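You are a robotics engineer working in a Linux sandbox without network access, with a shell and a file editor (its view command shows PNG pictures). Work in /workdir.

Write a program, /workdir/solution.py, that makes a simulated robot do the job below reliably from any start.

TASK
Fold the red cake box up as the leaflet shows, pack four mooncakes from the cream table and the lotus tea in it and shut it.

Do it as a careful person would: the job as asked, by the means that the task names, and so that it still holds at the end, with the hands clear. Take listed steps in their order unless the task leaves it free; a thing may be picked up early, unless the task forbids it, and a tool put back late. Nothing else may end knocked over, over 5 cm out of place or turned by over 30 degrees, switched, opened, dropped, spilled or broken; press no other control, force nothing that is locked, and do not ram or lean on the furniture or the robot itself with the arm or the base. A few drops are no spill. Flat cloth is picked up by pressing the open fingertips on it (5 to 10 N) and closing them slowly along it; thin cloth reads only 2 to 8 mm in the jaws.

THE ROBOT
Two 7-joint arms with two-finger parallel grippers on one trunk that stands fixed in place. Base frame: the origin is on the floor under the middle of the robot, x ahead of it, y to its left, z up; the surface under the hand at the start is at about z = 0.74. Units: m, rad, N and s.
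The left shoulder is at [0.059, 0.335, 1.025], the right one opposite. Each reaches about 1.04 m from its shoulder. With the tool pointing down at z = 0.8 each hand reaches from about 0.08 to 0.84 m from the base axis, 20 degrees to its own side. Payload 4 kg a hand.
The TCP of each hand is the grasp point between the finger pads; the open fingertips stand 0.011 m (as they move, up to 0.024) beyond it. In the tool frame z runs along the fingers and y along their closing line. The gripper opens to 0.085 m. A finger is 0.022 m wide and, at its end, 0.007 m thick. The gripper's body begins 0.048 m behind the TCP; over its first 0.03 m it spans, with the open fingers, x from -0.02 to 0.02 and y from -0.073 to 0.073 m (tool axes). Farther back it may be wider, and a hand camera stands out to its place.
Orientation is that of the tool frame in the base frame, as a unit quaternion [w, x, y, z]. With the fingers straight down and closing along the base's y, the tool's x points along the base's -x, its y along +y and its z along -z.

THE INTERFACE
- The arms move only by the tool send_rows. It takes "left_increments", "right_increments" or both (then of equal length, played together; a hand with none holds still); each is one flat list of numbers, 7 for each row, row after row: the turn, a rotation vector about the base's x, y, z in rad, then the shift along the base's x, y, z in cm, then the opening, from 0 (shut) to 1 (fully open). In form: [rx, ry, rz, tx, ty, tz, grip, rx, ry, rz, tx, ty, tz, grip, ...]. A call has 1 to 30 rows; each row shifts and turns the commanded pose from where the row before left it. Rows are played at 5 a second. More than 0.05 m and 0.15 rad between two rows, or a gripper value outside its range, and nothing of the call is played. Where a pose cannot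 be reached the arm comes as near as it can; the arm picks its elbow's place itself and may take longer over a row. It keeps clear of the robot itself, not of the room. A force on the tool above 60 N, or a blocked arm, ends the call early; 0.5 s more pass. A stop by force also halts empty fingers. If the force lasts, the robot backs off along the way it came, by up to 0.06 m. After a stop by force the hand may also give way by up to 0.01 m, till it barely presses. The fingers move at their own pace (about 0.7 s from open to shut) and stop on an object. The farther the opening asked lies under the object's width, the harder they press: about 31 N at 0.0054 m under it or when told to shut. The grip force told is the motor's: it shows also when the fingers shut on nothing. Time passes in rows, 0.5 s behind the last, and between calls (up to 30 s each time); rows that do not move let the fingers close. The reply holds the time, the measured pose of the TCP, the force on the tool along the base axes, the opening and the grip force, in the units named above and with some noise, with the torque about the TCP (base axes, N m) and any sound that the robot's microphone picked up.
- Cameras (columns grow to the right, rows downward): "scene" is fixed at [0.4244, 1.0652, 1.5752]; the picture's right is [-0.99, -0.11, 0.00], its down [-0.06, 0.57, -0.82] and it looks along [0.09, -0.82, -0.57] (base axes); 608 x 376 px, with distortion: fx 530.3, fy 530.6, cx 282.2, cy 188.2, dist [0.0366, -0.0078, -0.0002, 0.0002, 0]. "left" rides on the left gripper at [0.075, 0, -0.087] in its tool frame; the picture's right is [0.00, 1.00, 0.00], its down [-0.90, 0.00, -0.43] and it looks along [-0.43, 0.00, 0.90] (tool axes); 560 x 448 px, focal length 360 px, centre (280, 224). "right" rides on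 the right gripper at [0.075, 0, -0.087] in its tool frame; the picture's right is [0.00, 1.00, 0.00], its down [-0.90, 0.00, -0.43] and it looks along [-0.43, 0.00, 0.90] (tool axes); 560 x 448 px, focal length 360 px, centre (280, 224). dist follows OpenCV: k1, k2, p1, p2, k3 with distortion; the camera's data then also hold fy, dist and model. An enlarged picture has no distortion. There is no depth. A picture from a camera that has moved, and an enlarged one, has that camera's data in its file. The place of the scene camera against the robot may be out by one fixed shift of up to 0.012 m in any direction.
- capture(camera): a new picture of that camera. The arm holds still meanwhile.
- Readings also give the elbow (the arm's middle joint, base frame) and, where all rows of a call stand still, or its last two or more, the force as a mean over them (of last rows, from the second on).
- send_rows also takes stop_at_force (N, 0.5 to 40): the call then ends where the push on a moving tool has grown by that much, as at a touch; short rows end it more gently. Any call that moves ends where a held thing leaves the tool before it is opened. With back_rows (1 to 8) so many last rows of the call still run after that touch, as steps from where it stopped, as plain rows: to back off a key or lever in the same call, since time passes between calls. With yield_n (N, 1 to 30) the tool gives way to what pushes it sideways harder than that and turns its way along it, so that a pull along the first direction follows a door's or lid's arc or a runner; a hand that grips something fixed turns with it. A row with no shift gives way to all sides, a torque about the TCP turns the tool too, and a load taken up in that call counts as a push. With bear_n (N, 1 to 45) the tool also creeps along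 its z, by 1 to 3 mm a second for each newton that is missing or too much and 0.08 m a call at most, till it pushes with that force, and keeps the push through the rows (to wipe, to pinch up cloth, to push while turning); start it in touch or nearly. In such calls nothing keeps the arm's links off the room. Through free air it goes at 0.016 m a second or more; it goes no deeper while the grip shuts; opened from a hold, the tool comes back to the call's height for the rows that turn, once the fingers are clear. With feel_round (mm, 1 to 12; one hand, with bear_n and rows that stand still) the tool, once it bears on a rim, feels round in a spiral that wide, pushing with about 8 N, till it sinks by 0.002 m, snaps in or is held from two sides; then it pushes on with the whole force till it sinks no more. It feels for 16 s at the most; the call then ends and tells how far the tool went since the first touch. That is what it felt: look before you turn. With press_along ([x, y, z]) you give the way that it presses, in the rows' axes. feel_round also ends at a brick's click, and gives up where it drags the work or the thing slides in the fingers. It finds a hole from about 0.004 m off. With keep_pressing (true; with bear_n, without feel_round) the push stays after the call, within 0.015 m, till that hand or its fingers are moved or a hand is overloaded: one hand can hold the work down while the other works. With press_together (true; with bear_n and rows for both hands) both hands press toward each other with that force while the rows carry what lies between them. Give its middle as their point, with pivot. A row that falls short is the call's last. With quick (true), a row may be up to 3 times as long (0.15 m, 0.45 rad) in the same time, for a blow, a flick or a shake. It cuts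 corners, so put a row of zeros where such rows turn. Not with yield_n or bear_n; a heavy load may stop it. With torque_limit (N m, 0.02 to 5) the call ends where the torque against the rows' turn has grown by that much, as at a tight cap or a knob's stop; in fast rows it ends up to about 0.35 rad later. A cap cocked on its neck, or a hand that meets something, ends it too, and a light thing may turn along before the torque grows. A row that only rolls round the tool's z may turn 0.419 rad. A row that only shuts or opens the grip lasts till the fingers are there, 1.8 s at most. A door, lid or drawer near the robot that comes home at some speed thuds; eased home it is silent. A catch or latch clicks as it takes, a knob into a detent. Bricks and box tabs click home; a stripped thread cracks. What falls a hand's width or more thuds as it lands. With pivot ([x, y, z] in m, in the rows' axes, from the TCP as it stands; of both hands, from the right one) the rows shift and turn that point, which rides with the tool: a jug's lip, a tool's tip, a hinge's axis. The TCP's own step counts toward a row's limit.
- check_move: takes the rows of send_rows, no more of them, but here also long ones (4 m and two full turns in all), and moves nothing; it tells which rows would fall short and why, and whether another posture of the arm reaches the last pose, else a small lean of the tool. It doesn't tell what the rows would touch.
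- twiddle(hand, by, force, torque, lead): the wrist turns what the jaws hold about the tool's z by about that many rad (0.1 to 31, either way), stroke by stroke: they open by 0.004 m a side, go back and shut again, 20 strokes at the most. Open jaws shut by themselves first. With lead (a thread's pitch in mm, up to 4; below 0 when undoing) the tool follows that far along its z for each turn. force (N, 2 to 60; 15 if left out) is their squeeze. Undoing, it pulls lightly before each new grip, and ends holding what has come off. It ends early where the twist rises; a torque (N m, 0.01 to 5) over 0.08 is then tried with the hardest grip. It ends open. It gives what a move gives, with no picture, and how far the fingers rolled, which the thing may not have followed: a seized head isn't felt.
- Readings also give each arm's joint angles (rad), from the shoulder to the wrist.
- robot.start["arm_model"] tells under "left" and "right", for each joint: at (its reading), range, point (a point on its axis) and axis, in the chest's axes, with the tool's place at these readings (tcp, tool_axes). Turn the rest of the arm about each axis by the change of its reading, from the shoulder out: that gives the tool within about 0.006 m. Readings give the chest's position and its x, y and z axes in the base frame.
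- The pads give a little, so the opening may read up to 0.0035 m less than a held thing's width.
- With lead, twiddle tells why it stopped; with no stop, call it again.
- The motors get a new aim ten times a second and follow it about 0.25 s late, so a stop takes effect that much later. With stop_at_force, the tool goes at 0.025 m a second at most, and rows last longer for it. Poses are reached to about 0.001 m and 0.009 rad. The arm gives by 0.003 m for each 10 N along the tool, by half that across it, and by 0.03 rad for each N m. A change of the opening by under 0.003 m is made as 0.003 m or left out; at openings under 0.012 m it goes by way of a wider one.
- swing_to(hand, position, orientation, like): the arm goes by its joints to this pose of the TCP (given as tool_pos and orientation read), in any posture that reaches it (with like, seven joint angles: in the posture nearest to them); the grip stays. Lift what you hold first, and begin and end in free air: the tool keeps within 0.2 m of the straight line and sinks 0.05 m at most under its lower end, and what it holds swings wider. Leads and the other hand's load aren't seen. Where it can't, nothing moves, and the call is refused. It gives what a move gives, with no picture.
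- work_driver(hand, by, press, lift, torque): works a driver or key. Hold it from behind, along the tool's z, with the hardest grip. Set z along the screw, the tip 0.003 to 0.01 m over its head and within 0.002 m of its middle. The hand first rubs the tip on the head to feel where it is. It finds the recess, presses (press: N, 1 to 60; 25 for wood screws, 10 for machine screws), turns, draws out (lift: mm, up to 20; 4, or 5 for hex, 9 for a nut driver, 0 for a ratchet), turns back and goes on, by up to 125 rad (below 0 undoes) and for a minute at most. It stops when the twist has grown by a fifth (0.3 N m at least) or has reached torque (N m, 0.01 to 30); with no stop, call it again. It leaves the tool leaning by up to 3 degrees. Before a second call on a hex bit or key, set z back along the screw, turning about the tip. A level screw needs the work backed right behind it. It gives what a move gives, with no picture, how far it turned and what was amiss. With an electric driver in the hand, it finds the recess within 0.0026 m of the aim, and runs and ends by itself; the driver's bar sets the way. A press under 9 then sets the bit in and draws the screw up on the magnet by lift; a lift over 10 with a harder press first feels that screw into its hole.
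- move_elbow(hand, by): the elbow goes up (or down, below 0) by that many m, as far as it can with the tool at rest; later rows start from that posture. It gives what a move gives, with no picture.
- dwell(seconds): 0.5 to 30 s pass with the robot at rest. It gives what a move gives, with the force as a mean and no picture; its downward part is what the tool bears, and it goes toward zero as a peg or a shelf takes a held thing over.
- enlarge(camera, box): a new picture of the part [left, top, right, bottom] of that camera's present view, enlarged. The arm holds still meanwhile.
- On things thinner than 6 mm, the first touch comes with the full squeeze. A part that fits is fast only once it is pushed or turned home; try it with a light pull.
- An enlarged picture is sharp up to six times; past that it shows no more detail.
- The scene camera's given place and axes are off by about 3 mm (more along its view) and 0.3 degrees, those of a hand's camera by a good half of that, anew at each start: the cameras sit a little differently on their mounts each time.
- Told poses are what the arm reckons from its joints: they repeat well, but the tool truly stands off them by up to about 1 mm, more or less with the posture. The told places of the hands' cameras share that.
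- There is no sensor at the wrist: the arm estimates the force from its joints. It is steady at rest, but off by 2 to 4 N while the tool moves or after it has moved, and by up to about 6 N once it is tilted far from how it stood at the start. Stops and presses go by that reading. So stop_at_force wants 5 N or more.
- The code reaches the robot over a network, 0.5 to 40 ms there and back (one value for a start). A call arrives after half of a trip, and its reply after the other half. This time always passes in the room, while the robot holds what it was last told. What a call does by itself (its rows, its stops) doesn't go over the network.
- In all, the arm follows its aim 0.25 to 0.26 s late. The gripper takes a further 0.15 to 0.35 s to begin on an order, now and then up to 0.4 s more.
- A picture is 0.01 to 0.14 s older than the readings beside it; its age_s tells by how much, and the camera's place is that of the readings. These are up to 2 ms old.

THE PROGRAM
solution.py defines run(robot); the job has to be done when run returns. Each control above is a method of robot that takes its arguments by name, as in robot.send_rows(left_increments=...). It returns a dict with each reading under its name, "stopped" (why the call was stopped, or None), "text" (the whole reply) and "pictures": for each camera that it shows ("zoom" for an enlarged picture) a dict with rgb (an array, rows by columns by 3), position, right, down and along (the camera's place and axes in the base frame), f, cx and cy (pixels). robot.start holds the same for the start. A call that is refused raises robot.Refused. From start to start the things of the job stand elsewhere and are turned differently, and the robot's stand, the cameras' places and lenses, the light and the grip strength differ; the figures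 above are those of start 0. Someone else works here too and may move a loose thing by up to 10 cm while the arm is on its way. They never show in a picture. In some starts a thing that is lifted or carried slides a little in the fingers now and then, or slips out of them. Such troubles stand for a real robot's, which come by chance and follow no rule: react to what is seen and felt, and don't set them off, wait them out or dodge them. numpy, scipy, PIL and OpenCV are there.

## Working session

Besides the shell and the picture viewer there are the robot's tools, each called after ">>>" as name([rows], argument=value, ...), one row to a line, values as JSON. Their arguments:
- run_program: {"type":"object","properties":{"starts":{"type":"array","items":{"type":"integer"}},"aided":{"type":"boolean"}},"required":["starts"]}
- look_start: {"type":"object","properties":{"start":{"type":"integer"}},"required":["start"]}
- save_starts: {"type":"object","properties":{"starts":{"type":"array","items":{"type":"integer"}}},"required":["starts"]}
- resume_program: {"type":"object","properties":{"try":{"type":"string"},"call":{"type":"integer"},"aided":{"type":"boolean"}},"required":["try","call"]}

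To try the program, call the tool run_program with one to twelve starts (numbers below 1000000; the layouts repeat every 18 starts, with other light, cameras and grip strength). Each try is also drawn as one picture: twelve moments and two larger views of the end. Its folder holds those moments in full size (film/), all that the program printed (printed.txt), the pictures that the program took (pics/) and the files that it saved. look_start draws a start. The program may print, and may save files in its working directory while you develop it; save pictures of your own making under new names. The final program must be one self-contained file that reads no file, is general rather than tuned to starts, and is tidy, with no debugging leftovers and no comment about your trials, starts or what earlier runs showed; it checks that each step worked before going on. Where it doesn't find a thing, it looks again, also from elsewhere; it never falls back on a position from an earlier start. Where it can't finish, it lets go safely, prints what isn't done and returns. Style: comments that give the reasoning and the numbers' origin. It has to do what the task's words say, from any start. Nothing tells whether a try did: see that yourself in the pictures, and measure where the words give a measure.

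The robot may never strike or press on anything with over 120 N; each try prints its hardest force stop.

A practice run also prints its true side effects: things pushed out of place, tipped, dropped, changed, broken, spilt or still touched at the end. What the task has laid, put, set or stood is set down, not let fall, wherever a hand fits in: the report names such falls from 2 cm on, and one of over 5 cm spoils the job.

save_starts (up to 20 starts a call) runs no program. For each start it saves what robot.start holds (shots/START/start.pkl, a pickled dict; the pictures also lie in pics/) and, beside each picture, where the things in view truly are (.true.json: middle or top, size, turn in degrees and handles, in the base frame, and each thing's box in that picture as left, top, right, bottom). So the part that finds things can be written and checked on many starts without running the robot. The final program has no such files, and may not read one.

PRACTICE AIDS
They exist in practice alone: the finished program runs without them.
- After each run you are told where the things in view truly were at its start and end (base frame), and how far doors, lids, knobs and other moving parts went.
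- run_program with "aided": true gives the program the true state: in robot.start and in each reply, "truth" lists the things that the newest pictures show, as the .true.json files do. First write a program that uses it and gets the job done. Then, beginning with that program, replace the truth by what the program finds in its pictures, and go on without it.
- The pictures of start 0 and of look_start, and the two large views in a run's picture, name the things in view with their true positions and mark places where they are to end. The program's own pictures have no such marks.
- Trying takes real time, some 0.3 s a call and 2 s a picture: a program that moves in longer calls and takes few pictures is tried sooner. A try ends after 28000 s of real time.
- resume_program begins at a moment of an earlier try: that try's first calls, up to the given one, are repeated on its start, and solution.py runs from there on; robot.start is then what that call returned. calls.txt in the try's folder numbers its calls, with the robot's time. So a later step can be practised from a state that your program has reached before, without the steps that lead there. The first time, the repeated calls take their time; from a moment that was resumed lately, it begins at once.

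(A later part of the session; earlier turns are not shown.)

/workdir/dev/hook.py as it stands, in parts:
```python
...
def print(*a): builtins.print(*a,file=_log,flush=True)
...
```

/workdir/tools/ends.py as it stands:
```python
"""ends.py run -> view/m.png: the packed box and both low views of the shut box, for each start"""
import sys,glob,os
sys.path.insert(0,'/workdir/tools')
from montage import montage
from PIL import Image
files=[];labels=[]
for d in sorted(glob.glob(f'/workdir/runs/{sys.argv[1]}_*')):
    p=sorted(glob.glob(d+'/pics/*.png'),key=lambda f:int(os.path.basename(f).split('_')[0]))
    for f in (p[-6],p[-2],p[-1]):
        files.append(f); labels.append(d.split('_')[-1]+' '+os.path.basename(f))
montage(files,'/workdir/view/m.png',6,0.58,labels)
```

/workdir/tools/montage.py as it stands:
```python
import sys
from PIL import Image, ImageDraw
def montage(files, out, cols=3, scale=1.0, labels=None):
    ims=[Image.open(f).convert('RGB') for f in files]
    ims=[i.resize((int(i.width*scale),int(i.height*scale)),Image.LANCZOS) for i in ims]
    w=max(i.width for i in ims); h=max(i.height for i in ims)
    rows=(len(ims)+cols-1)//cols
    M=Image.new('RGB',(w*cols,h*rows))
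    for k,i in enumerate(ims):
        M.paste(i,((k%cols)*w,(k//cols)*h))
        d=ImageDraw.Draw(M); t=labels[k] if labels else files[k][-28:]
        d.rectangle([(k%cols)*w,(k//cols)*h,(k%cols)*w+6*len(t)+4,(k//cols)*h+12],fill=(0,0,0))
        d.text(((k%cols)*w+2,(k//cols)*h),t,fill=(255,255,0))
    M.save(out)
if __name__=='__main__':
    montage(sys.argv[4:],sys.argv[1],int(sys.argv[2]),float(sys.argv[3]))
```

View /workdir/view/m.png

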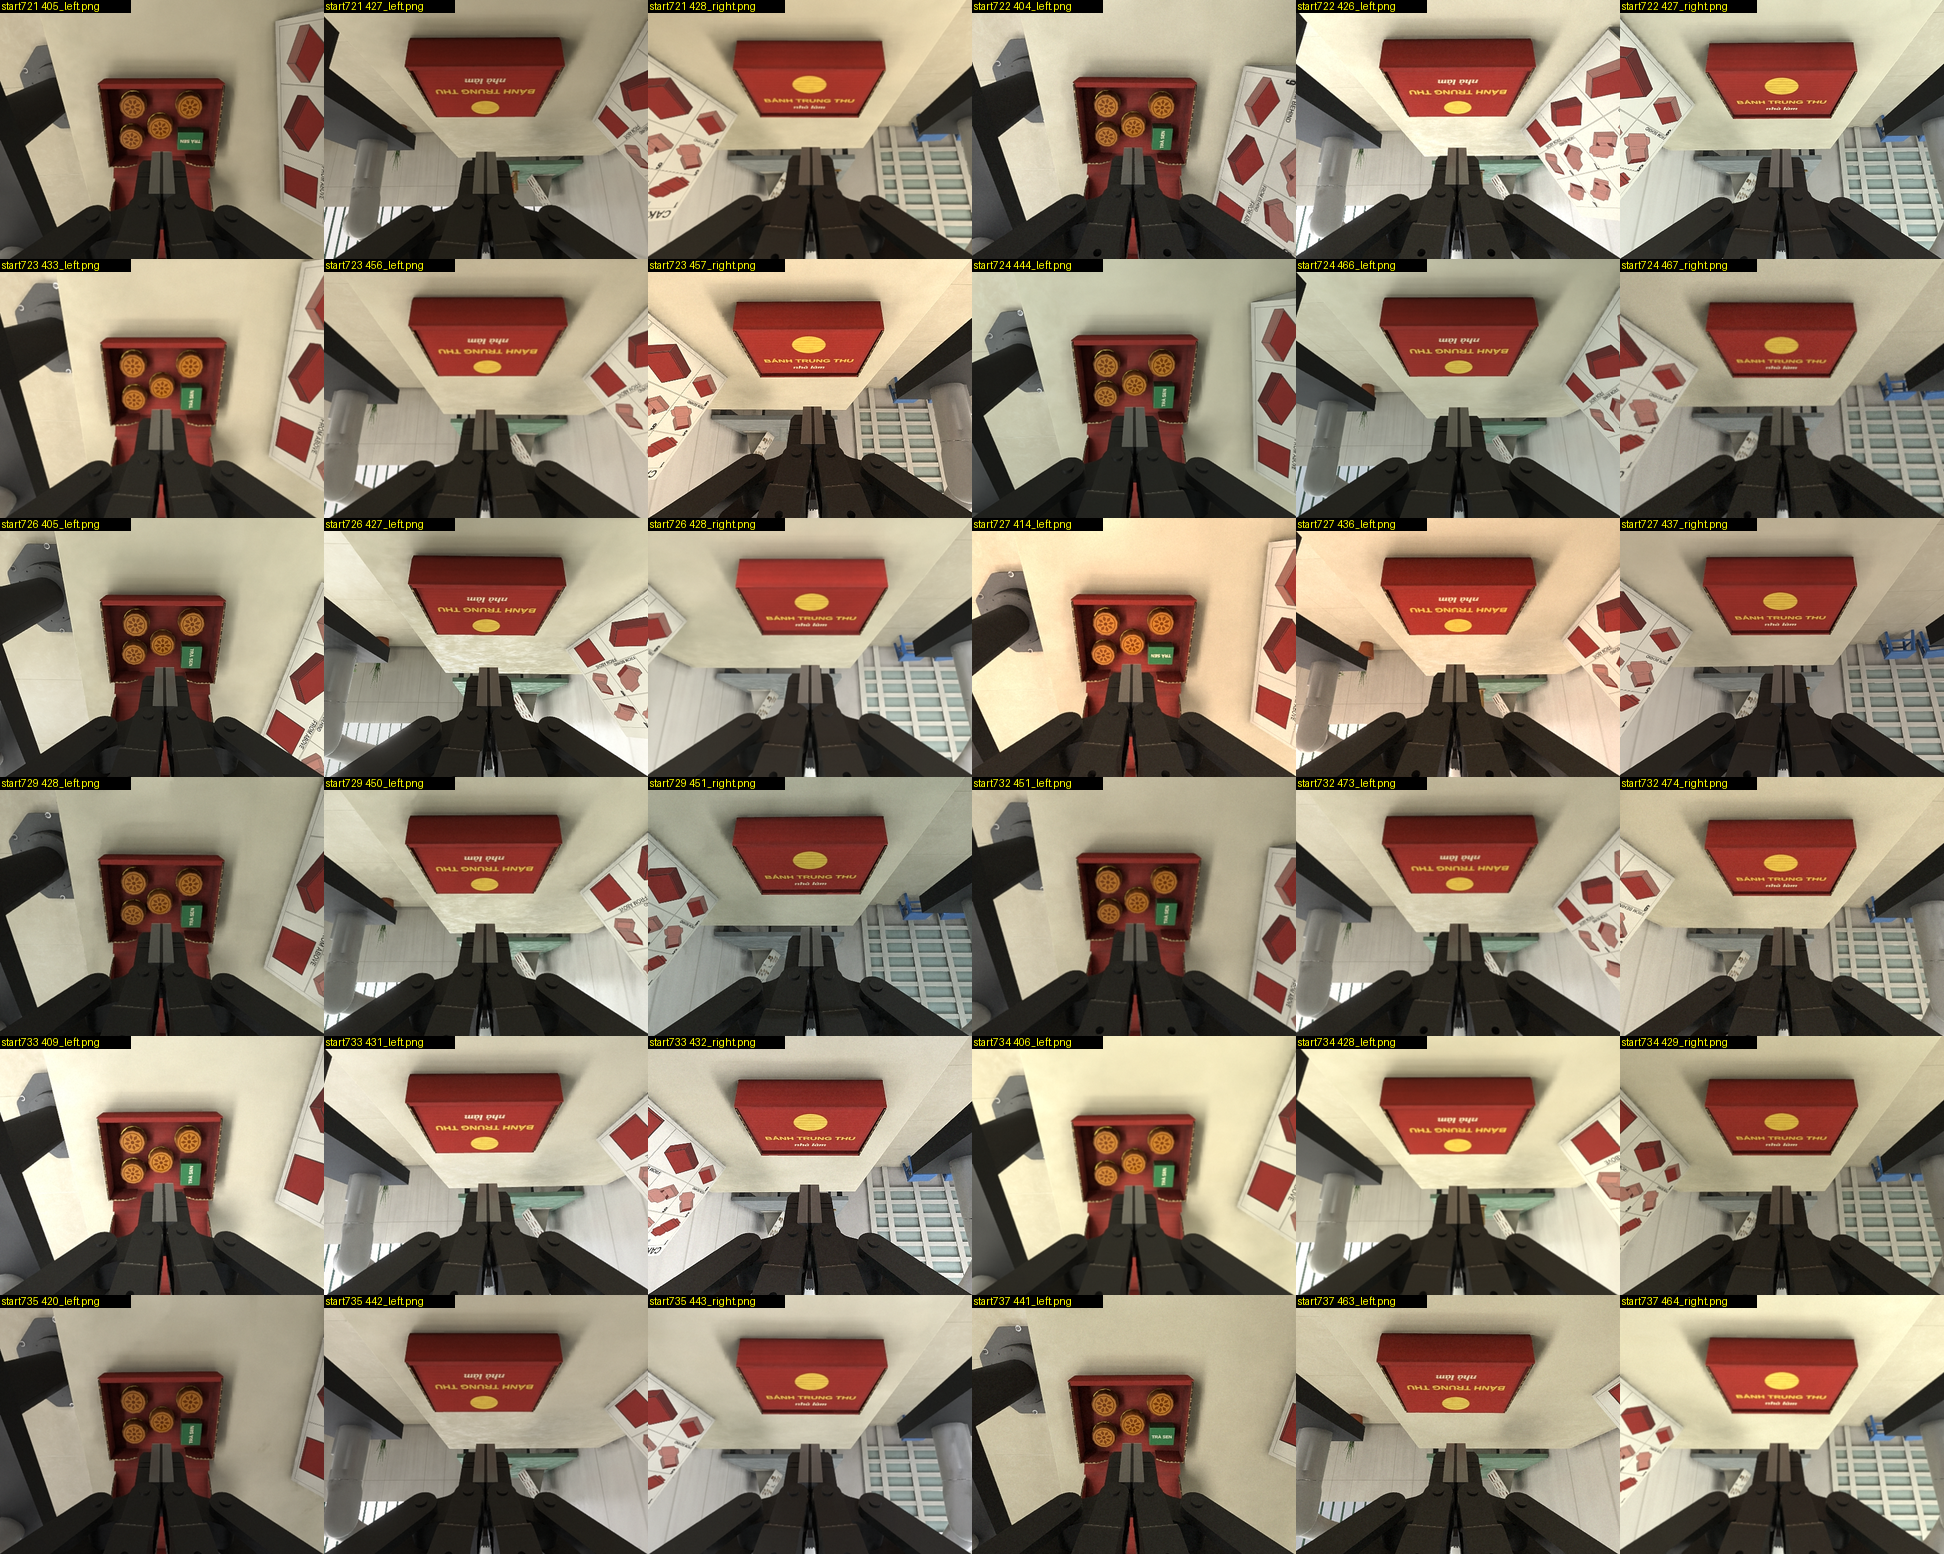

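>>> run_program(starts=[720,725,728,730,731,736], aided=false)

```text
start 720: the program ran to its end; ended at 712 s after 383 calls; force stops 0; side effects: none; picture: runs/098_start720/film.png
truly, at the start (base frame, m): red cake box middle [0.47, -0.036, 0.741], turned 178.0 degrees; mooncake middle [0.672, -0.312, 0.753], turned 13.0 degrees; red cake box inside top [0.47, -0.038, 0.743], turned 178.0 degrees; mooncake middle [0.484, -0.451, 0.753], turned -40.0 degrees; mooncake middle [0.463, 0.234, 0.753], turned -55.0 degrees; mooncake middle [0.597, 0.363, 0.753], turned -36.0 degrees; lotus tea middle [0.708, -0.171, 0.754], turned -85.0 degrees; red cake box lid middle [0.462, -0.252, 0.741], turned to 0.0 degrees (shut 90.0, open 0.0); red cake box back wall middle [0.466, -0.147, 0.741], turned to -0.0 degrees (shut 90.0, open 0.0); red cake box left lid wing middle [0.582, -0.26, 0.741], turned to 0.0 degrees (shut 90.0, open 0.0); red cake box wall top middle [0.476, 0.102, 0.741], turned to -0.0 degrees (shut 90.0, open 0.0); red cake box inner wall middle [0.477, 0.129, 0.741], turned to -0.0 degrees (shut 90.0, open 0.0); red cake box front wall middle [0.475, 0.074, 0.741], turned to -0.0 degrees (shut 90.0, open 0.0); red cake box left back ear middle [0.597, -0.151, 0.741], turned to 0.0 degrees (shut 90.0, open 0.0); red cake box right front ear middle [0.344, 0.081, 0.741], turned to -0.0 degrees (shut 90.0, open 0.0); red cake box lid flap middle [0.458, -0.353, 0.741], turned to 0.0 degrees (shut 90.0, open 0.0)
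truly, at the end (base frame, m): red cake box middle [0.519, 0.005, 0.741], turned 179.0 degrees; red cake box wall top middle [0.52, 0.088, 0.79], turned to 90.2 degrees (shut 90.0, open 0.0); red cake box lid middle [0.518, -0.002, 0.786], turned to 94.5 degrees (shut 90.0, open 0.0); red cake box front wall middle [0.52, 0.092, 0.766], turned to 89.4 degrees (shut 90.0, open 0.0); red cake box left lid wing middle [0.62, -0.001, 0.767], turned to 92.7 degrees (shut 90.0, open 0.0); red cake box right lid wing middle [0.416, 0.003, 0.767], turned to 89.6 degrees (shut 90.0, open 0.0); red cake box left side middle [0.625, 0.003, 0.766], turned to 89.6 degrees (shut 90.0, open 0.0); red cake box right side middle [0.412, 0.007, 0.766], turned to 89.6 degrees (shut 90.0, open 0.0); red cake box back wall middle [0.517, -0.083, 0.766], turned to 87.8 degrees (shut 90.0, open 0.0); box leaflet middle [0.846, 0.102, 0.873], turned -105.0 degrees
truly, parts that move: red cake box lid turns from 90 (shut) to 0 (open) degrees: 0 at the start, -14.9 to 94.5 on the way, 94.5 at the end; red cake box back wall turns from 90 (shut) to 0 (open) degrees: -0 at the start, -1.6 to 90.6 on the way, 87.8 at the end; red cake box left lid wing turns from 90 (shut) to 0 (open) degrees: 0 at the start, 0 to 160.1 on the way, 92.7 at the end; red cake box wall top turns from 90 (shut) to 0 (open) degrees: -0 at the start, -0.4 to 90.5 on the way, 90.2 at the end; red cake box inner wall turns from 90 (shut) to 0 (open) degrees: -0 at the start, -0.3 to 114.9 on the way, 89 at the end; red cake box front wall turns from 90 (shut) to 0 (open) degrees: -0 at the start, -0 to 94.1 on the way, 89.4 at the end; red cake box left back ear turns from 90 (shut) to 0 (open) degrees: 0 at the start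, -18.3 to 155.6 on the way, 89.4 at the end; red cake box right front ear turns from 90 (shut) to 0 (open) degrees: -0 at the start, -21 to 151.7 on the way, 89.6 at the end
The box is folded, packed and shut.

start 725: the program ran to its end; ended at 718 s after 394 calls; force stops 0; side effects: none; picture: runs/098_start725/film.png
truly, at the start (base frame, m): red cake box middle [0.583, 0.046, 0.741], turned 175.0 degrees; mooncake middle [0.509, -0.358, 0.753], turned -35.0 degrees; red cake box inside top [0.583, 0.045, 0.743], turned 175.0 degrees; mooncake middle [0.573, 0.378, 0.753], turned -97.0 degrees; mooncake middle [0.701, 0.313, 0.753], turned -80.0 degrees; mooncake middle [0.656, -0.351, 0.753], turned -80.0 degrees; lotus tea middle [0.747, -0.263, 0.754], turned 105.0 degrees; red cake box lid flap middle [0.556, -0.27, 0.741], turned to 0.0 degrees (shut 90.0, open 0.0); red cake box right front ear middle [0.462, 0.17, 0.741], turned to -0.0 degrees (shut 90.0, open 0.0); red cake box front wall middle [0.592, 0.157, 0.741], turned to -0.0 degrees (shut 90.0, open 0.0); red cake box wall top middle [0.595, 0.184, 0.741], turned to -0.0 degrees (shut 90.0, open 0.0); red cake box lid middle [0.565, -0.169, 0.741], turned to 0.0 degrees (shut 90.0, open 0.0); red cake box inner wall middle [0.597, 0.211, 0.741], turned to -0.0 degrees (shut 90.0, open 0.0); red cake box right side middle [0.453, 0.058, 0.741], turned to 0.0 degrees (shut 90.0, open 0.0); red cake box left lid wing middle [0.685, -0.182, 0.741], turned to 0.0 degrees (shut 90.0, open 0.0); red cake box right lid wing middle [0.444, -0.162, 0.741], turned to 0.0 degrees (shut 90.0, open 0.0)
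truly, at the end (base frame, m): red cake box middle [0.61, 0.066, 0.741], turned -180.0 degrees; red cake box wall top middle [0.609, 0.149, 0.789], turned to 90.9 degrees (shut 90.0, open 0.0); red cake box lid middle [0.61, 0.06, 0.786], turned to 93.5 degrees (shut 90.0, open 0.0); red cake box front wall middle [0.609, 0.153, 0.766], turned to 89.4 degrees (shut 90.0, open 0.0); red cake box right lid wing middle [0.508, 0.062, 0.768], turned to 89.6 degrees (shut 90.0, open 0.0); red cake box right side middle [0.503, 0.065, 0.766], turned to 89.5 degrees (shut 90.0, open 0.0); red cake box left side middle [0.716, 0.066, 0.766], turned to 89.5 degrees (shut 90.0, open 0.0); red cake box back wall middle [0.61, -0.021, 0.766], turned to 88.6 degrees (shut 90.0, open 0.0); box leaflet middle [0.956, 0.089, 0.873], turned -102.0 degrees
truly, parts that move: red cake box lid flap turns from 90 (shut) to 0 (open) degrees: 0 at the start, -3.8 to 115.4 on the way, 86.4 at the end; red cake box right front ear turns from 90 (shut) to 0 (open) degrees: -0 at the start, -23.1 to 153.3 on the way, 89.6 at the end; red cake box front wall turns from 90 (shut) to 0 (open) degrees: -0 at the start, -0 to 96.2 on the way, 89.4 at the end; red cake box wall top turns from 90 (shut) to 0 (open) degrees: -0 at the start, -0.1 to 92.1 on the way, 90.9 at the end; red cake box lid turns from 90 (shut) to 0 (open) degrees: 0 at the start, -7.9 to 93.5 on the way, 93.5 at the end; red cake box inner wall turns from 90 (shut) to 0 (open) degrees: -0 at the start, -0 to 109.3 on the way, 88.2 at the end; red cake box right side turns from 90 (shut) to 0 (open) degrees: 0 at the start, 0 to 144.5 on the way, 89.5 at the end; red cake box left lid wing turns from 90 (shut) to 0 (open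) degrees: 0 at the start, 0 to 160.5 on the way, 93.4 at the end
The box is folded, packed and shut.

start 728: the program ran to its end; ended at 733 s after 413 calls; force stops 0; side effects: none; picture: runs/098_start728/film.png
truly, at the start (base frame, m): red cake box middle [0.483, 0.101, 0.741], turned 144.0 degrees; mooncake middle [0.602, 0.42, 0.753], turned -38.0 degrees; red cake box inside top [0.482, 0.1, 0.743], turned 144.0 degrees; mooncake middle [0.626, -0.343, 0.753], turned -5.0 degrees; mooncake middle [0.53, -0.348, 0.753], turned -8.0 degrees; mooncake middle [0.391, 0.36, 0.753], turned -75.0 degrees; lotus tea middle [0.625, -0.208, 0.754], turned -74.0 degrees; red cake box inner wall middle [0.579, 0.235, 0.741], turned to -0.0 degrees (shut 90.0, open 0.0); red cake box wall top middle [0.564, 0.213, 0.741], turned to -0.0 degrees (shut 90.0, open 0.0); red cake box left lid wing middle [0.452, -0.147, 0.741], turned to 0.0 degrees (shut 90.0, open 0.0); red cake box front wall middle [0.548, 0.191, 0.741], turned to -0.0 degrees (shut 90.0, open 0.0); red cake box right front ear middle [0.443, 0.269, 0.741], turned to -0.0 degrees (shut 90.0, open 0.0); red cake box left back ear middle [0.524, -0.065, 0.741], turned to 0.0 degrees (shut 90.0, open 0.0); red cake box lid middle [0.356, -0.074, 0.741], turned to 0.0 degrees (shut 90.0, open 0.0); red cake box left front ear middle [0.654, 0.116, 0.741], turned to -0.0 degrees (shut 90.0, open 0.0); red cake box right side middle [0.377, 0.178, 0.741], turned to 0.0 degrees (shut 90.0, open 0.0)
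truly, at the end (base frame, m): red cake box middle [0.502, 0.157, 0.741], turned -179.0 degrees; red cake box wall top middle [0.501, 0.24, 0.789], turned to 91.5 degrees (shut 90.0, open 0.0); red cake box lid middle [0.502, 0.151, 0.786], turned to 93.4 degrees (shut 90.0, open 0.0); red cake box front wall middle [0.501, 0.244, 0.766], turned to 89.4 degrees (shut 90.0, open 0.0); red cake box inner wall middle [0.501, 0.236, 0.766], turned to 87.6 degrees (shut 90.0, open 0.0); red cake box right lid wing middle [0.4, 0.152, 0.767], turned to 90.7 degrees (shut 90.0, open 0.0); red cake box left side middle [0.608, 0.158, 0.766], turned to 89.5 degrees (shut 90.0, open 0.0); red cake box right side middle [0.395, 0.156, 0.766], turned to 89.5 degrees (shut 90.0, open 0.0); red cake box back wall middle [0.503, 0.07, 0.766], turned to 88.9 degrees (shut 90.0, open 0.0)
truly, parts that move: red cake box inner wall turns from 90 (shut) to 0 (open) degrees: -0 at the start, -0.2 to 119.3 on the way, 87.6 at the end; red cake box wall top turns from 90 (shut) to 0 (open) degrees: -0 at the start, -0.1 to 92.6 on the way, 91.5 at the end; red cake box left lid wing turns from 90 (shut) to 0 (open) degrees: 0 at the start, 0 to 159.7 on the way, 92.9 at the end; red cake box front wall turns from 90 (shut) to 0 (open) degrees: -0 at the start, -0 to 94.6 on the way, 89.4 at the end; red cake box right front ear turns from 90 (shut) to 0 (open) degrees: -0 at the start, -16.4 to 155.5 on the way, 89.6 at the end; red cake box left back ear turns from 90 (shut) to 0 (open) degrees: 0 at the start, -22.7 to 153.2 on the way, 89.5 at the end; red cake box lid turns from 90 (shut) to 0 (open) degrees: 0 at the start, -10.1 to 93.4 on the way, 93.4 at the end; red cake box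 left front ear turns from 90 (shut) to 0 (open) degrees: -0 at the start, -22.8 to 158 on the way, 89.6 at the end
The box is folded, packed and shut.

start 730: the program ran to its end; ended at 744 s after 413 calls; force stops 0; side effects: none; picture: runs/098_start730/film.png
truly, at the start (base frame, m): red cake box middle [0.572, 0.063, 0.741], turned -167.0 degrees; mooncake middle [0.693, 0.317, 0.753], turned -49.0 degrees; red cake box inside top [0.572, 0.061, 0.743], turned -167.0 degrees; mooncake middle [0.424, 0.387, 0.753], turned -90.0 degrees; mooncake middle [0.677, -0.285, 0.753], turned -114.0 degrees; mooncake middle [0.647, -0.401, 0.753], turned -69.0 degrees; lotus tea middle [0.849, -0.235, 0.754], turned 6.0 degrees; red cake box wall top middle [0.541, 0.198, 0.741], turned to -0.0 degrees (shut 90.0, open 0.0); red cake box inner wall middle [0.536, 0.224, 0.741], turned to -0.0 degrees (shut 90.0, open 0.0); red cake box front wall middle [0.547, 0.171, 0.741], turned to -0.0 degrees (shut 90.0, open 0.0); red cake box right front ear middle [0.42, 0.144, 0.741], turned to -0.0 degrees (shut 90.0, open 0.0); red cake box right lid wing middle [0.502, -0.178, 0.741], turned to 0.0 degrees (shut 90.0, open 0.0); red cake box left front ear middle [0.674, 0.201, 0.741], turned to -0.0 degrees (shut 90.0, open 0.0); red cake box right side middle [0.444, 0.034, 0.741], turned to 0.0 degrees (shut 90.0, open 0.0); red cake box lid middle [0.619, -0.148, 0.741], turned to 0.0 degrees (shut 90.0, open 0.0); red cake box right back ear middle [0.468, -0.073, 0.741], turned to 0.0 degrees (shut 90.0, open 0.0)
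truly, at the end (base frame, m): red cake box wall top middle [0.563, 0.213, 0.79], turned to 86.5 degrees (shut 90.0, open 0.0); red cake box lid middle [0.564, 0.124, 0.787], turned to 93.3 degrees (shut 90.0, open 0.0); red cake box inner wall middle [0.563, 0.209, 0.766], turned to 92.6 degrees (shut 90.0, open 0.0); red cake box front wall middle [0.562, 0.217, 0.766], turned to 89.4 degrees (shut 90.0, open 0.0); red cake box right lid wing middle [0.462, 0.124, 0.768], turned to 89.8 degrees (shut 90.0, open 0.0); red cake box right side middle [0.457, 0.128, 0.766], turned to 89.4 degrees (shut 90.0, open 0.0); red cake box left side middle [0.671, 0.132, 0.766], turned to 89.4 degrees (shut 90.0, open 0.0); red cake box back wall middle [0.566, 0.043, 0.766], turned to 88.7 degrees (shut 90.0, open 0.0); box leaflet middle [0.925, 0.093, 0.873], turned -78.0 degrees
truly, parts that move: red cake box wall top turns from 90 (shut) to 0 (open) degrees: -0 at the start, -0.2 to 86.7 on the way, 86.5 at the end; red cake box inner wall turns from 90 (shut) to 0 (open) degrees: -0 at the start, -0.2 to 113.6 on the way, 92.6 at the end; red cake box front wall turns from 90 (shut) to 0 (open) degrees: -0 at the start, -0 to 94 on the way, 89.4 at the end; red cake box right front ear turns from 90 (shut) to 0 (open) degrees: -0 at the start, -16.6 to 152.9 on the way, 89.6 at the end; red cake box right lid wing turns from 90 (shut) to 0 (open) degrees: 0 at the start, 0 to 158.4 on the way, 89.8 at the end; red cake box left front ear turns from 90 (shut) to 0 (open) degrees: -0 at the start, -14.2 to 151.5 on the way, 89.6 at the end; red cake box right side turns from 90 (shut) to 0 (open) degrees: 0 at the start, 0 to 142.1 on the way, 89.4 at the end; red cake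 box lid turns from 90 (shut) to 0 (open) degrees: 0 at the start, -4.7 to 93.3 on the way, 93.3 at the end
The box is folded, packed and shut.

start 731: the program ran to its end; ended at 718 s after 393 calls; force stops 0; side effects: none; picture: runs/098_start731/film.png
truly, at the start (base frame, m): red cake box middle [0.522, 0.049, 0.741], turned -177.0 degrees; mooncake middle [0.542, -0.404, 0.753], turned 138.0 degrees; red cake box inside top [0.522, 0.047, 0.743], turned -177.0 degrees; mooncake middle [0.399, 0.297, 0.753], turned -57.0 degrees; mooncake middle [0.724, -0.328, 0.753], turned -159.0 degrees; mooncake middle [0.555, 0.291, 0.753], turned -59.0 degrees; lotus tea middle [0.767, -0.446, 0.754], turned -152.0 degrees; red cake box lid flap middle [0.538, -0.268, 0.741], turned to 0.0 degrees (shut 90.0, open 0.0); red cake box inner wall middle [0.514, 0.213, 0.741], turned to -0.0 degrees (shut 90.0, open 0.0); red cake box wall top middle [0.515, 0.187, 0.741], turned to -0.0 degrees (shut 90.0, open 0.0); red cake box lid middle [0.533, -0.167, 0.741], turned to 0.0 degrees (shut 90.0, open 0.0); red cake box front wall middle [0.516, 0.159, 0.741], turned to -0.0 degrees (shut 90.0, open 0.0); red cake box right lid wing middle [0.413, -0.177, 0.741], turned to 0.0 degrees (shut 90.0, open 0.0); red cake box right front ear middle [0.386, 0.154, 0.741], turned to -0.0 degrees (shut 90.0, open 0.0); red cake box left front ear middle [0.647, 0.168, 0.741], turned to -0.0 degrees (shut 90.0, open 0.0); red cake box back wall middle [0.528, -0.062, 0.741], turned to -0.0 degrees (shut 90.0, open 0.0)
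truly, at the end (base frame, m): red cake box middle [0.508, 0.033, 0.741], turned -179.0 degrees; red cake box wall top middle [0.508, 0.116, 0.79], turned to 90.3 degrees (shut 90.0, open 0.0); red cake box lid middle [0.508, 0.026, 0.786], turned to 94.6 degrees (shut 90.0, open 0.0); red cake box front wall middle [0.507, 0.119, 0.766], turned to 89.4 degrees (shut 90.0, open 0.0); red cake box inner wall middle [0.508, 0.112, 0.766], turned to 88.9 degrees (shut 90.0, open 0.0); red cake box right lid wing middle [0.406, 0.027, 0.767], turned to 89.5 degrees (shut 90.0, open 0.0); red cake box right side middle [0.402, 0.031, 0.766], turned to 89.6 degrees (shut 90.0, open 0.0); red cake box left side middle [0.615, 0.034, 0.766], turned to 89.6 degrees (shut 90.0, open 0.0); red cake box back wall middle [0.509, -0.055, 0.766], turned to 87.7 degrees (shut 90.0, open 0.0); box leaflet middle [0.891, -0.138, 0.873], turned -86.0 degrees
truly, parts that move: red cake box lid flap turns from 90 (shut) to 0 (open) degrees: 0 at the start, -4.5 to 120.7 on the way, 85.2 at the end; red cake box inner wall turns from 90 (shut) to 0 (open) degrees: -0 at the start, -0.1 to 109.2 on the way, 88.9 at the end; red cake box wall top turns from 90 (shut) to 0 (open) degrees: -0 at the start, -0.2 to 97 on the way, 90.3 at the end; red cake box lid turns from 90 (shut) to 0 (open) degrees: 0 at the start, -9.1 to 94.6 on the way, 94.6 at the end; red cake box front wall turns from 90 (shut) to 0 (open) degrees: -0 at the start, -0 to 94 on the way, 89.4 at the end; red cake box right lid wing turns from 90 (shut) to 0 (open) degrees: 0 at the start, 0 to 159.1 on the way, 89.5 at the end; red cake box right front ear turns from 90 (shut) to 0 (open) degrees: -0 at the start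, -14.5 to 151.5 on the way, 89.6 at the end; red cake box left front ear turns from 90 (shut) to 0 (open) degrees: -0 at the start, -18.2 to 158.2 on the way, 89.6 at the end
The box is folded, packed and shut.

start 736: the program ran to its end; ended at 729 s after 394 calls; force stops 0; side effects: none; picture: runs/098_start736/film.png
truly, at the start (base frame, m): red cake box middle [0.526, -0.033, 0.741], turned -177.0 degrees; mooncake middle [0.736, -0.302, 0.753], turned 91.0 degrees; red cake box inside top [0.526, -0.035, 0.743], turned -177.0 degrees; mooncake middle [0.427, 0.283, 0.753], turned -94.0 degrees; mooncake middle [0.724, -0.419, 0.753], turned -121.0 degrees; mooncake middle [0.552, 0.256, 0.753], turned -42.0 degrees; lotus tea middle [0.808, -0.228, 0.754], turned -167.0 degrees; red cake box inner wall middle [0.518, 0.131, 0.741], turned to -0.0 degrees (shut 90.0, open 0.0); red cake box wall top middle [0.519, 0.105, 0.741], turned to -0.0 degrees (shut 90.0, open 0.0); red cake box front wall middle [0.52, 0.077, 0.741], turned to -0.0 degrees (shut 90.0, open 0.0); red cake box left front ear middle [0.651, 0.085, 0.741], turned to -0.0 degrees (shut 90.0, open 0.0); red cake box right front ear middle [0.39, 0.072, 0.741], turned to -0.0 degrees (shut 90.0, open 0.0); red cake box left side middle [0.656, -0.027, 0.741], turned to 0.0 degrees (shut 90.0, open 0.0); red cake box right side middle [0.395, -0.04, 0.741], turned to 0.0 degrees (shut 90.0, open 0.0); red cake box back wall middle [0.531, -0.144, 0.741], turned to -0.0 degrees (shut 90.0, open 0.0); red cake box left back ear middle [0.662, -0.137, 0.741], turned to 0.0 degrees (shut 90.0, open 0.0)
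truly, at the end (base frame, m): red cake box middle [0.556, 0.001, 0.741], turned -179.0 degrees; red cake box wall top middle [0.555, 0.085, 0.789], turned to 92.8 degrees (shut 90.0, open 0.0); red cake box lid middle [0.557, -0.005, 0.786], turned to 94.2 degrees (shut 90.0, open 0.0); red cake box front wall middle [0.555, 0.088, 0.766], turned to 89.4 degrees (shut 90.0, open 0.0); red cake box inner wall middle [0.555, 0.081, 0.766], turned to 86.4 degrees (shut 90.0, open 0.0); red cake box right lid wing middle [0.454, -0.005, 0.767], turned to 89.4 degrees (shut 90.0, open 0.0); red cake box right side middle [0.45, -0.001, 0.766], turned to 89.6 degrees (shut 90.0, open 0.0); red cake box left side middle [0.663, 0.003, 0.766], turned to 89.6 degrees (shut 90.0, open 0.0); red cake box back wall middle [0.558, -0.086, 0.766], turned to 88.1 degrees (shut 90.0, open 0.0); box leaflet middle [0.881, 0.052, 0.873], turned -72.0 degrees
truly, parts that move: red cake box inner wall turns from 90 (shut) to 0 (open) degrees: -0 at the start, -0.4 to 109.8 on the way, 86.4 at the end; red cake box wall top turns from 90 (shut) to 0 (open) degrees: -0 at the start, -0.4 to 97.9 on the way, 92.8 at the end; red cake box front wall turns from 90 (shut) to 0 (open) degrees: -0 at the start, -0 to 93.1 on the way, 89.4 at the end; red cake box left front ear turns from 90 (shut) to 0 (open) degrees: -0 at the start, -16.8 to 150.6 on the way, 89.6 at the end; red cake box right front ear turns from 90 (shut) to 0 (open) degrees: -0 at the start, -18.4 to 147.9 on the way, 89.6 at the end; red cake box left side turns from 90 (shut) to 0 (open) degrees: 0 at the start, 0 to 142.2 on the way, 89.6 at the end; red cake box right side turns from 90 (shut) to 0 (open) degrees: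 0 at the start, 0 to 142.8 on the way, 89.6 at the end; red cake box back wall turns from 90 (shut) to 0 (open) degrees: -0 at the start, -1.6 to 90.6 on the way, 88.1 at the end
The box is folded, packed and shut.
```

```bash
cd /workdir; python3 tools/ends.py 098; md5sum solution.py; python3 - <<'E'
import glob,os
for d in sorted(glob.glob('runs/098_*')):
    p=sorted(glob.glob(d+'/pics/*.png'),key=lambda f:int(os.path.basename(f).split('_')[0]))
    print(d[-3:],len(p),' '.join(os.path.basename(f)[:5].replace('_','') for f in p[3:]))
E
```

```text
202af92a21ace512c2b562ee148c4906  solution.py
720 58 002l 003r 005l 006r 009l 010r 024l 025r 052l 053r 079l 080r 101l 102r 128l 129r 168l 169r 188l 189r 227l 228r 250l 251r 273l 274r 292l 293r 305l 306r 309r 311r 326l 327r 330r 332r 346l 347r 350l 352l 361l 366l 367r 371l 373l 386l 387r 390r 392r 406l 407r 425l 426r 428l 429r
725 58 002l 003r 005l 006r 009l 010r 024l 025r 056l 057r 085l 086r 108l 109r 137l 138r 171l 172r 191l 192r 232l 233r 256l 257r 278l 279r 295l 296r 310l 311r 314r 316r 332l 333r 336r 339r 349r 354l 355r 358l 360l 379l 380r 383l 385l 399l 400r 403r 405r 419l 420r 438l 439r 441l 442r
728 60 002l 003r 005l 006r 009l 010r 024l 025r 052l 053r 080l 081r 103l 104r 128l 129r 187l 188r 202l 203r 223l 224r 261l 262r 282l 283r 304l 305r 321l 322r 334l 335r 338r 340r 355l 356r 359r 361r 377l 378r 381l 383l 396l 397r 401l 403l 416l 417r 420r 422r 424r 438l 439r 457l 458r 460l 461r
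730 61 002l 003r 005l 006r 009l 010r 026l 027r 055l 056r 085l 086r 110l 111r 132l 133r 156l 157r 194l 195r 215l 216r 252l 253r 276l 277r 300l 301r 317l 318r 331l 332r 335r 337r 357l 358r 361r 363r 372r 378l 379r 382l 384l 397l 398r 401l 403l 413l 418l 419r 422r 424r 438l 439r 457l 458r 460l 461r
731 59 002l 003r 005l 006r 009l 010r 024l 025r 055l 056r 082l 083r 106l 107r 121l 122r 146l 147r 181l 182r 200l 201r 237l 238r 261l 262r 286l 287r 302l 303r 316l 317r 320r 322r 337l 338r 341r 343r 357l 358r 362l 364l 378l 379r 382l 384l 398l 399r 402r 404r 418l 419r 437l 438r 441l 442r
736 58 004l 005r 007l 008r 011l 012r 025l 026r 053l 054r 081l 082r 103l 104r 128l 129r 166l 167r 186l 187r 226l 227r 251l 252r 277l 278r 294l 295r 309l 310r 313r 315r 329l 330r 333r 335r 349l 350r 354l 356l 376l 377r 380l 382l 391l 396l 397r 400r 402r 417l 418r 436l 437r 439l 440r
```

View /workdir/view/m.png

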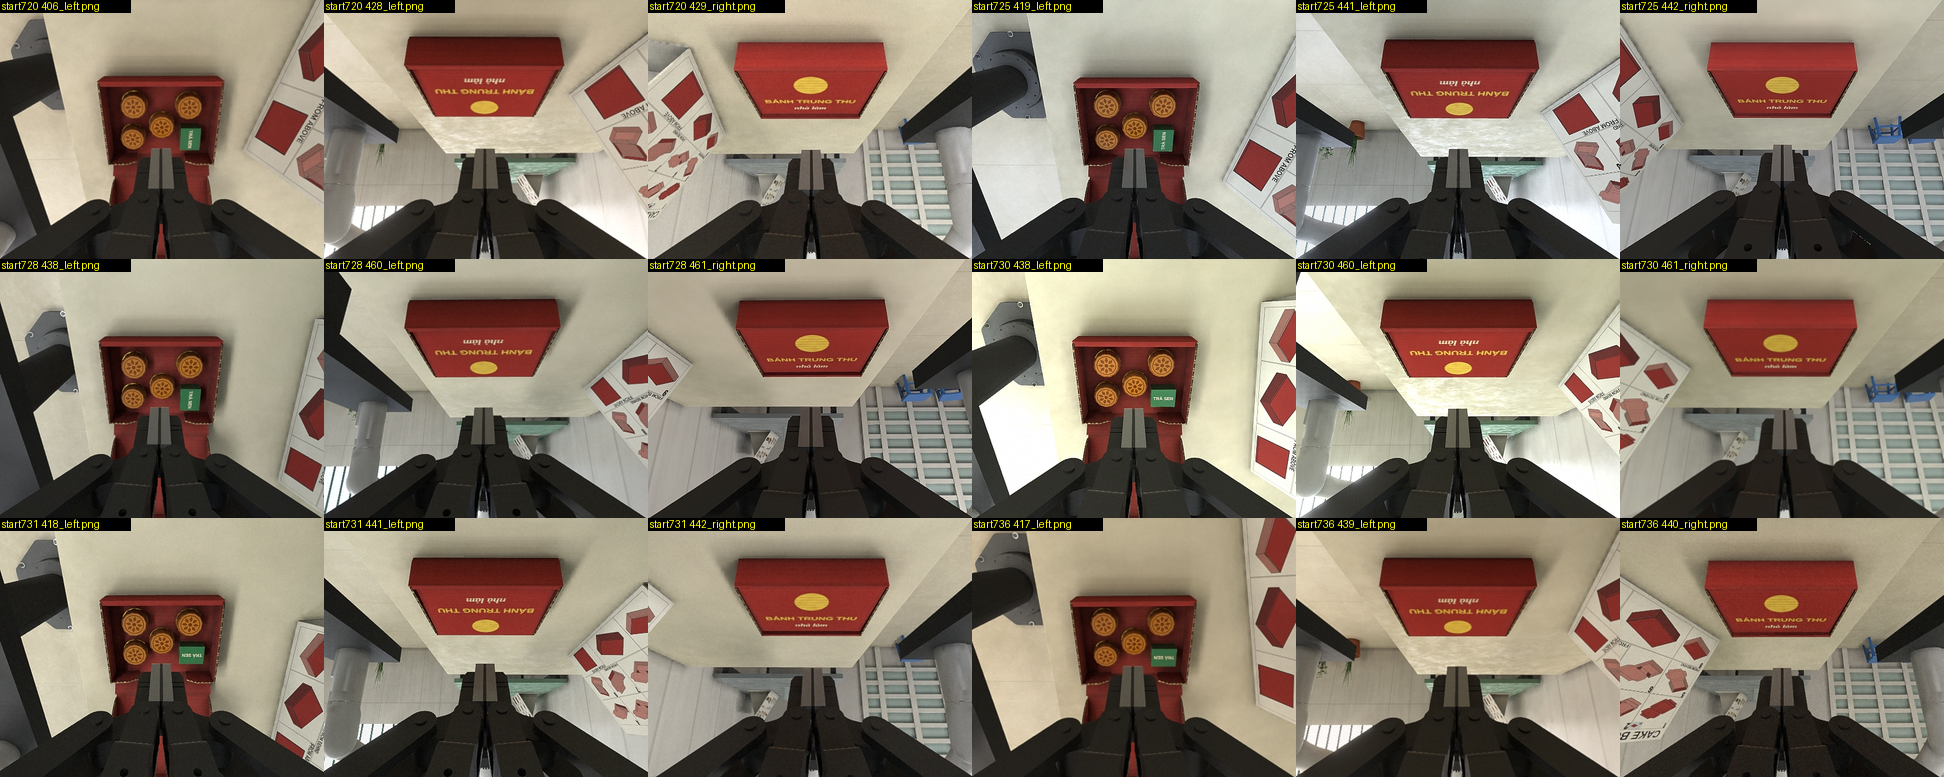

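```bash
cd /workdir && md5sum solution.py dev/final_f.py && python3 -c "import ast;ast.parse(open('solution.py').read());print('parses')" && wc -l solution.py && grep -nE "open\(|pickle|truth|np\.load|imread|imwrite" solution.py | head
```

```text
202af92a21ace512c2b562ee148c4906  solution.py
202af92a21ace512c2b562ee148c4906  dev/final_f.py
parses
1651 solution.py
```

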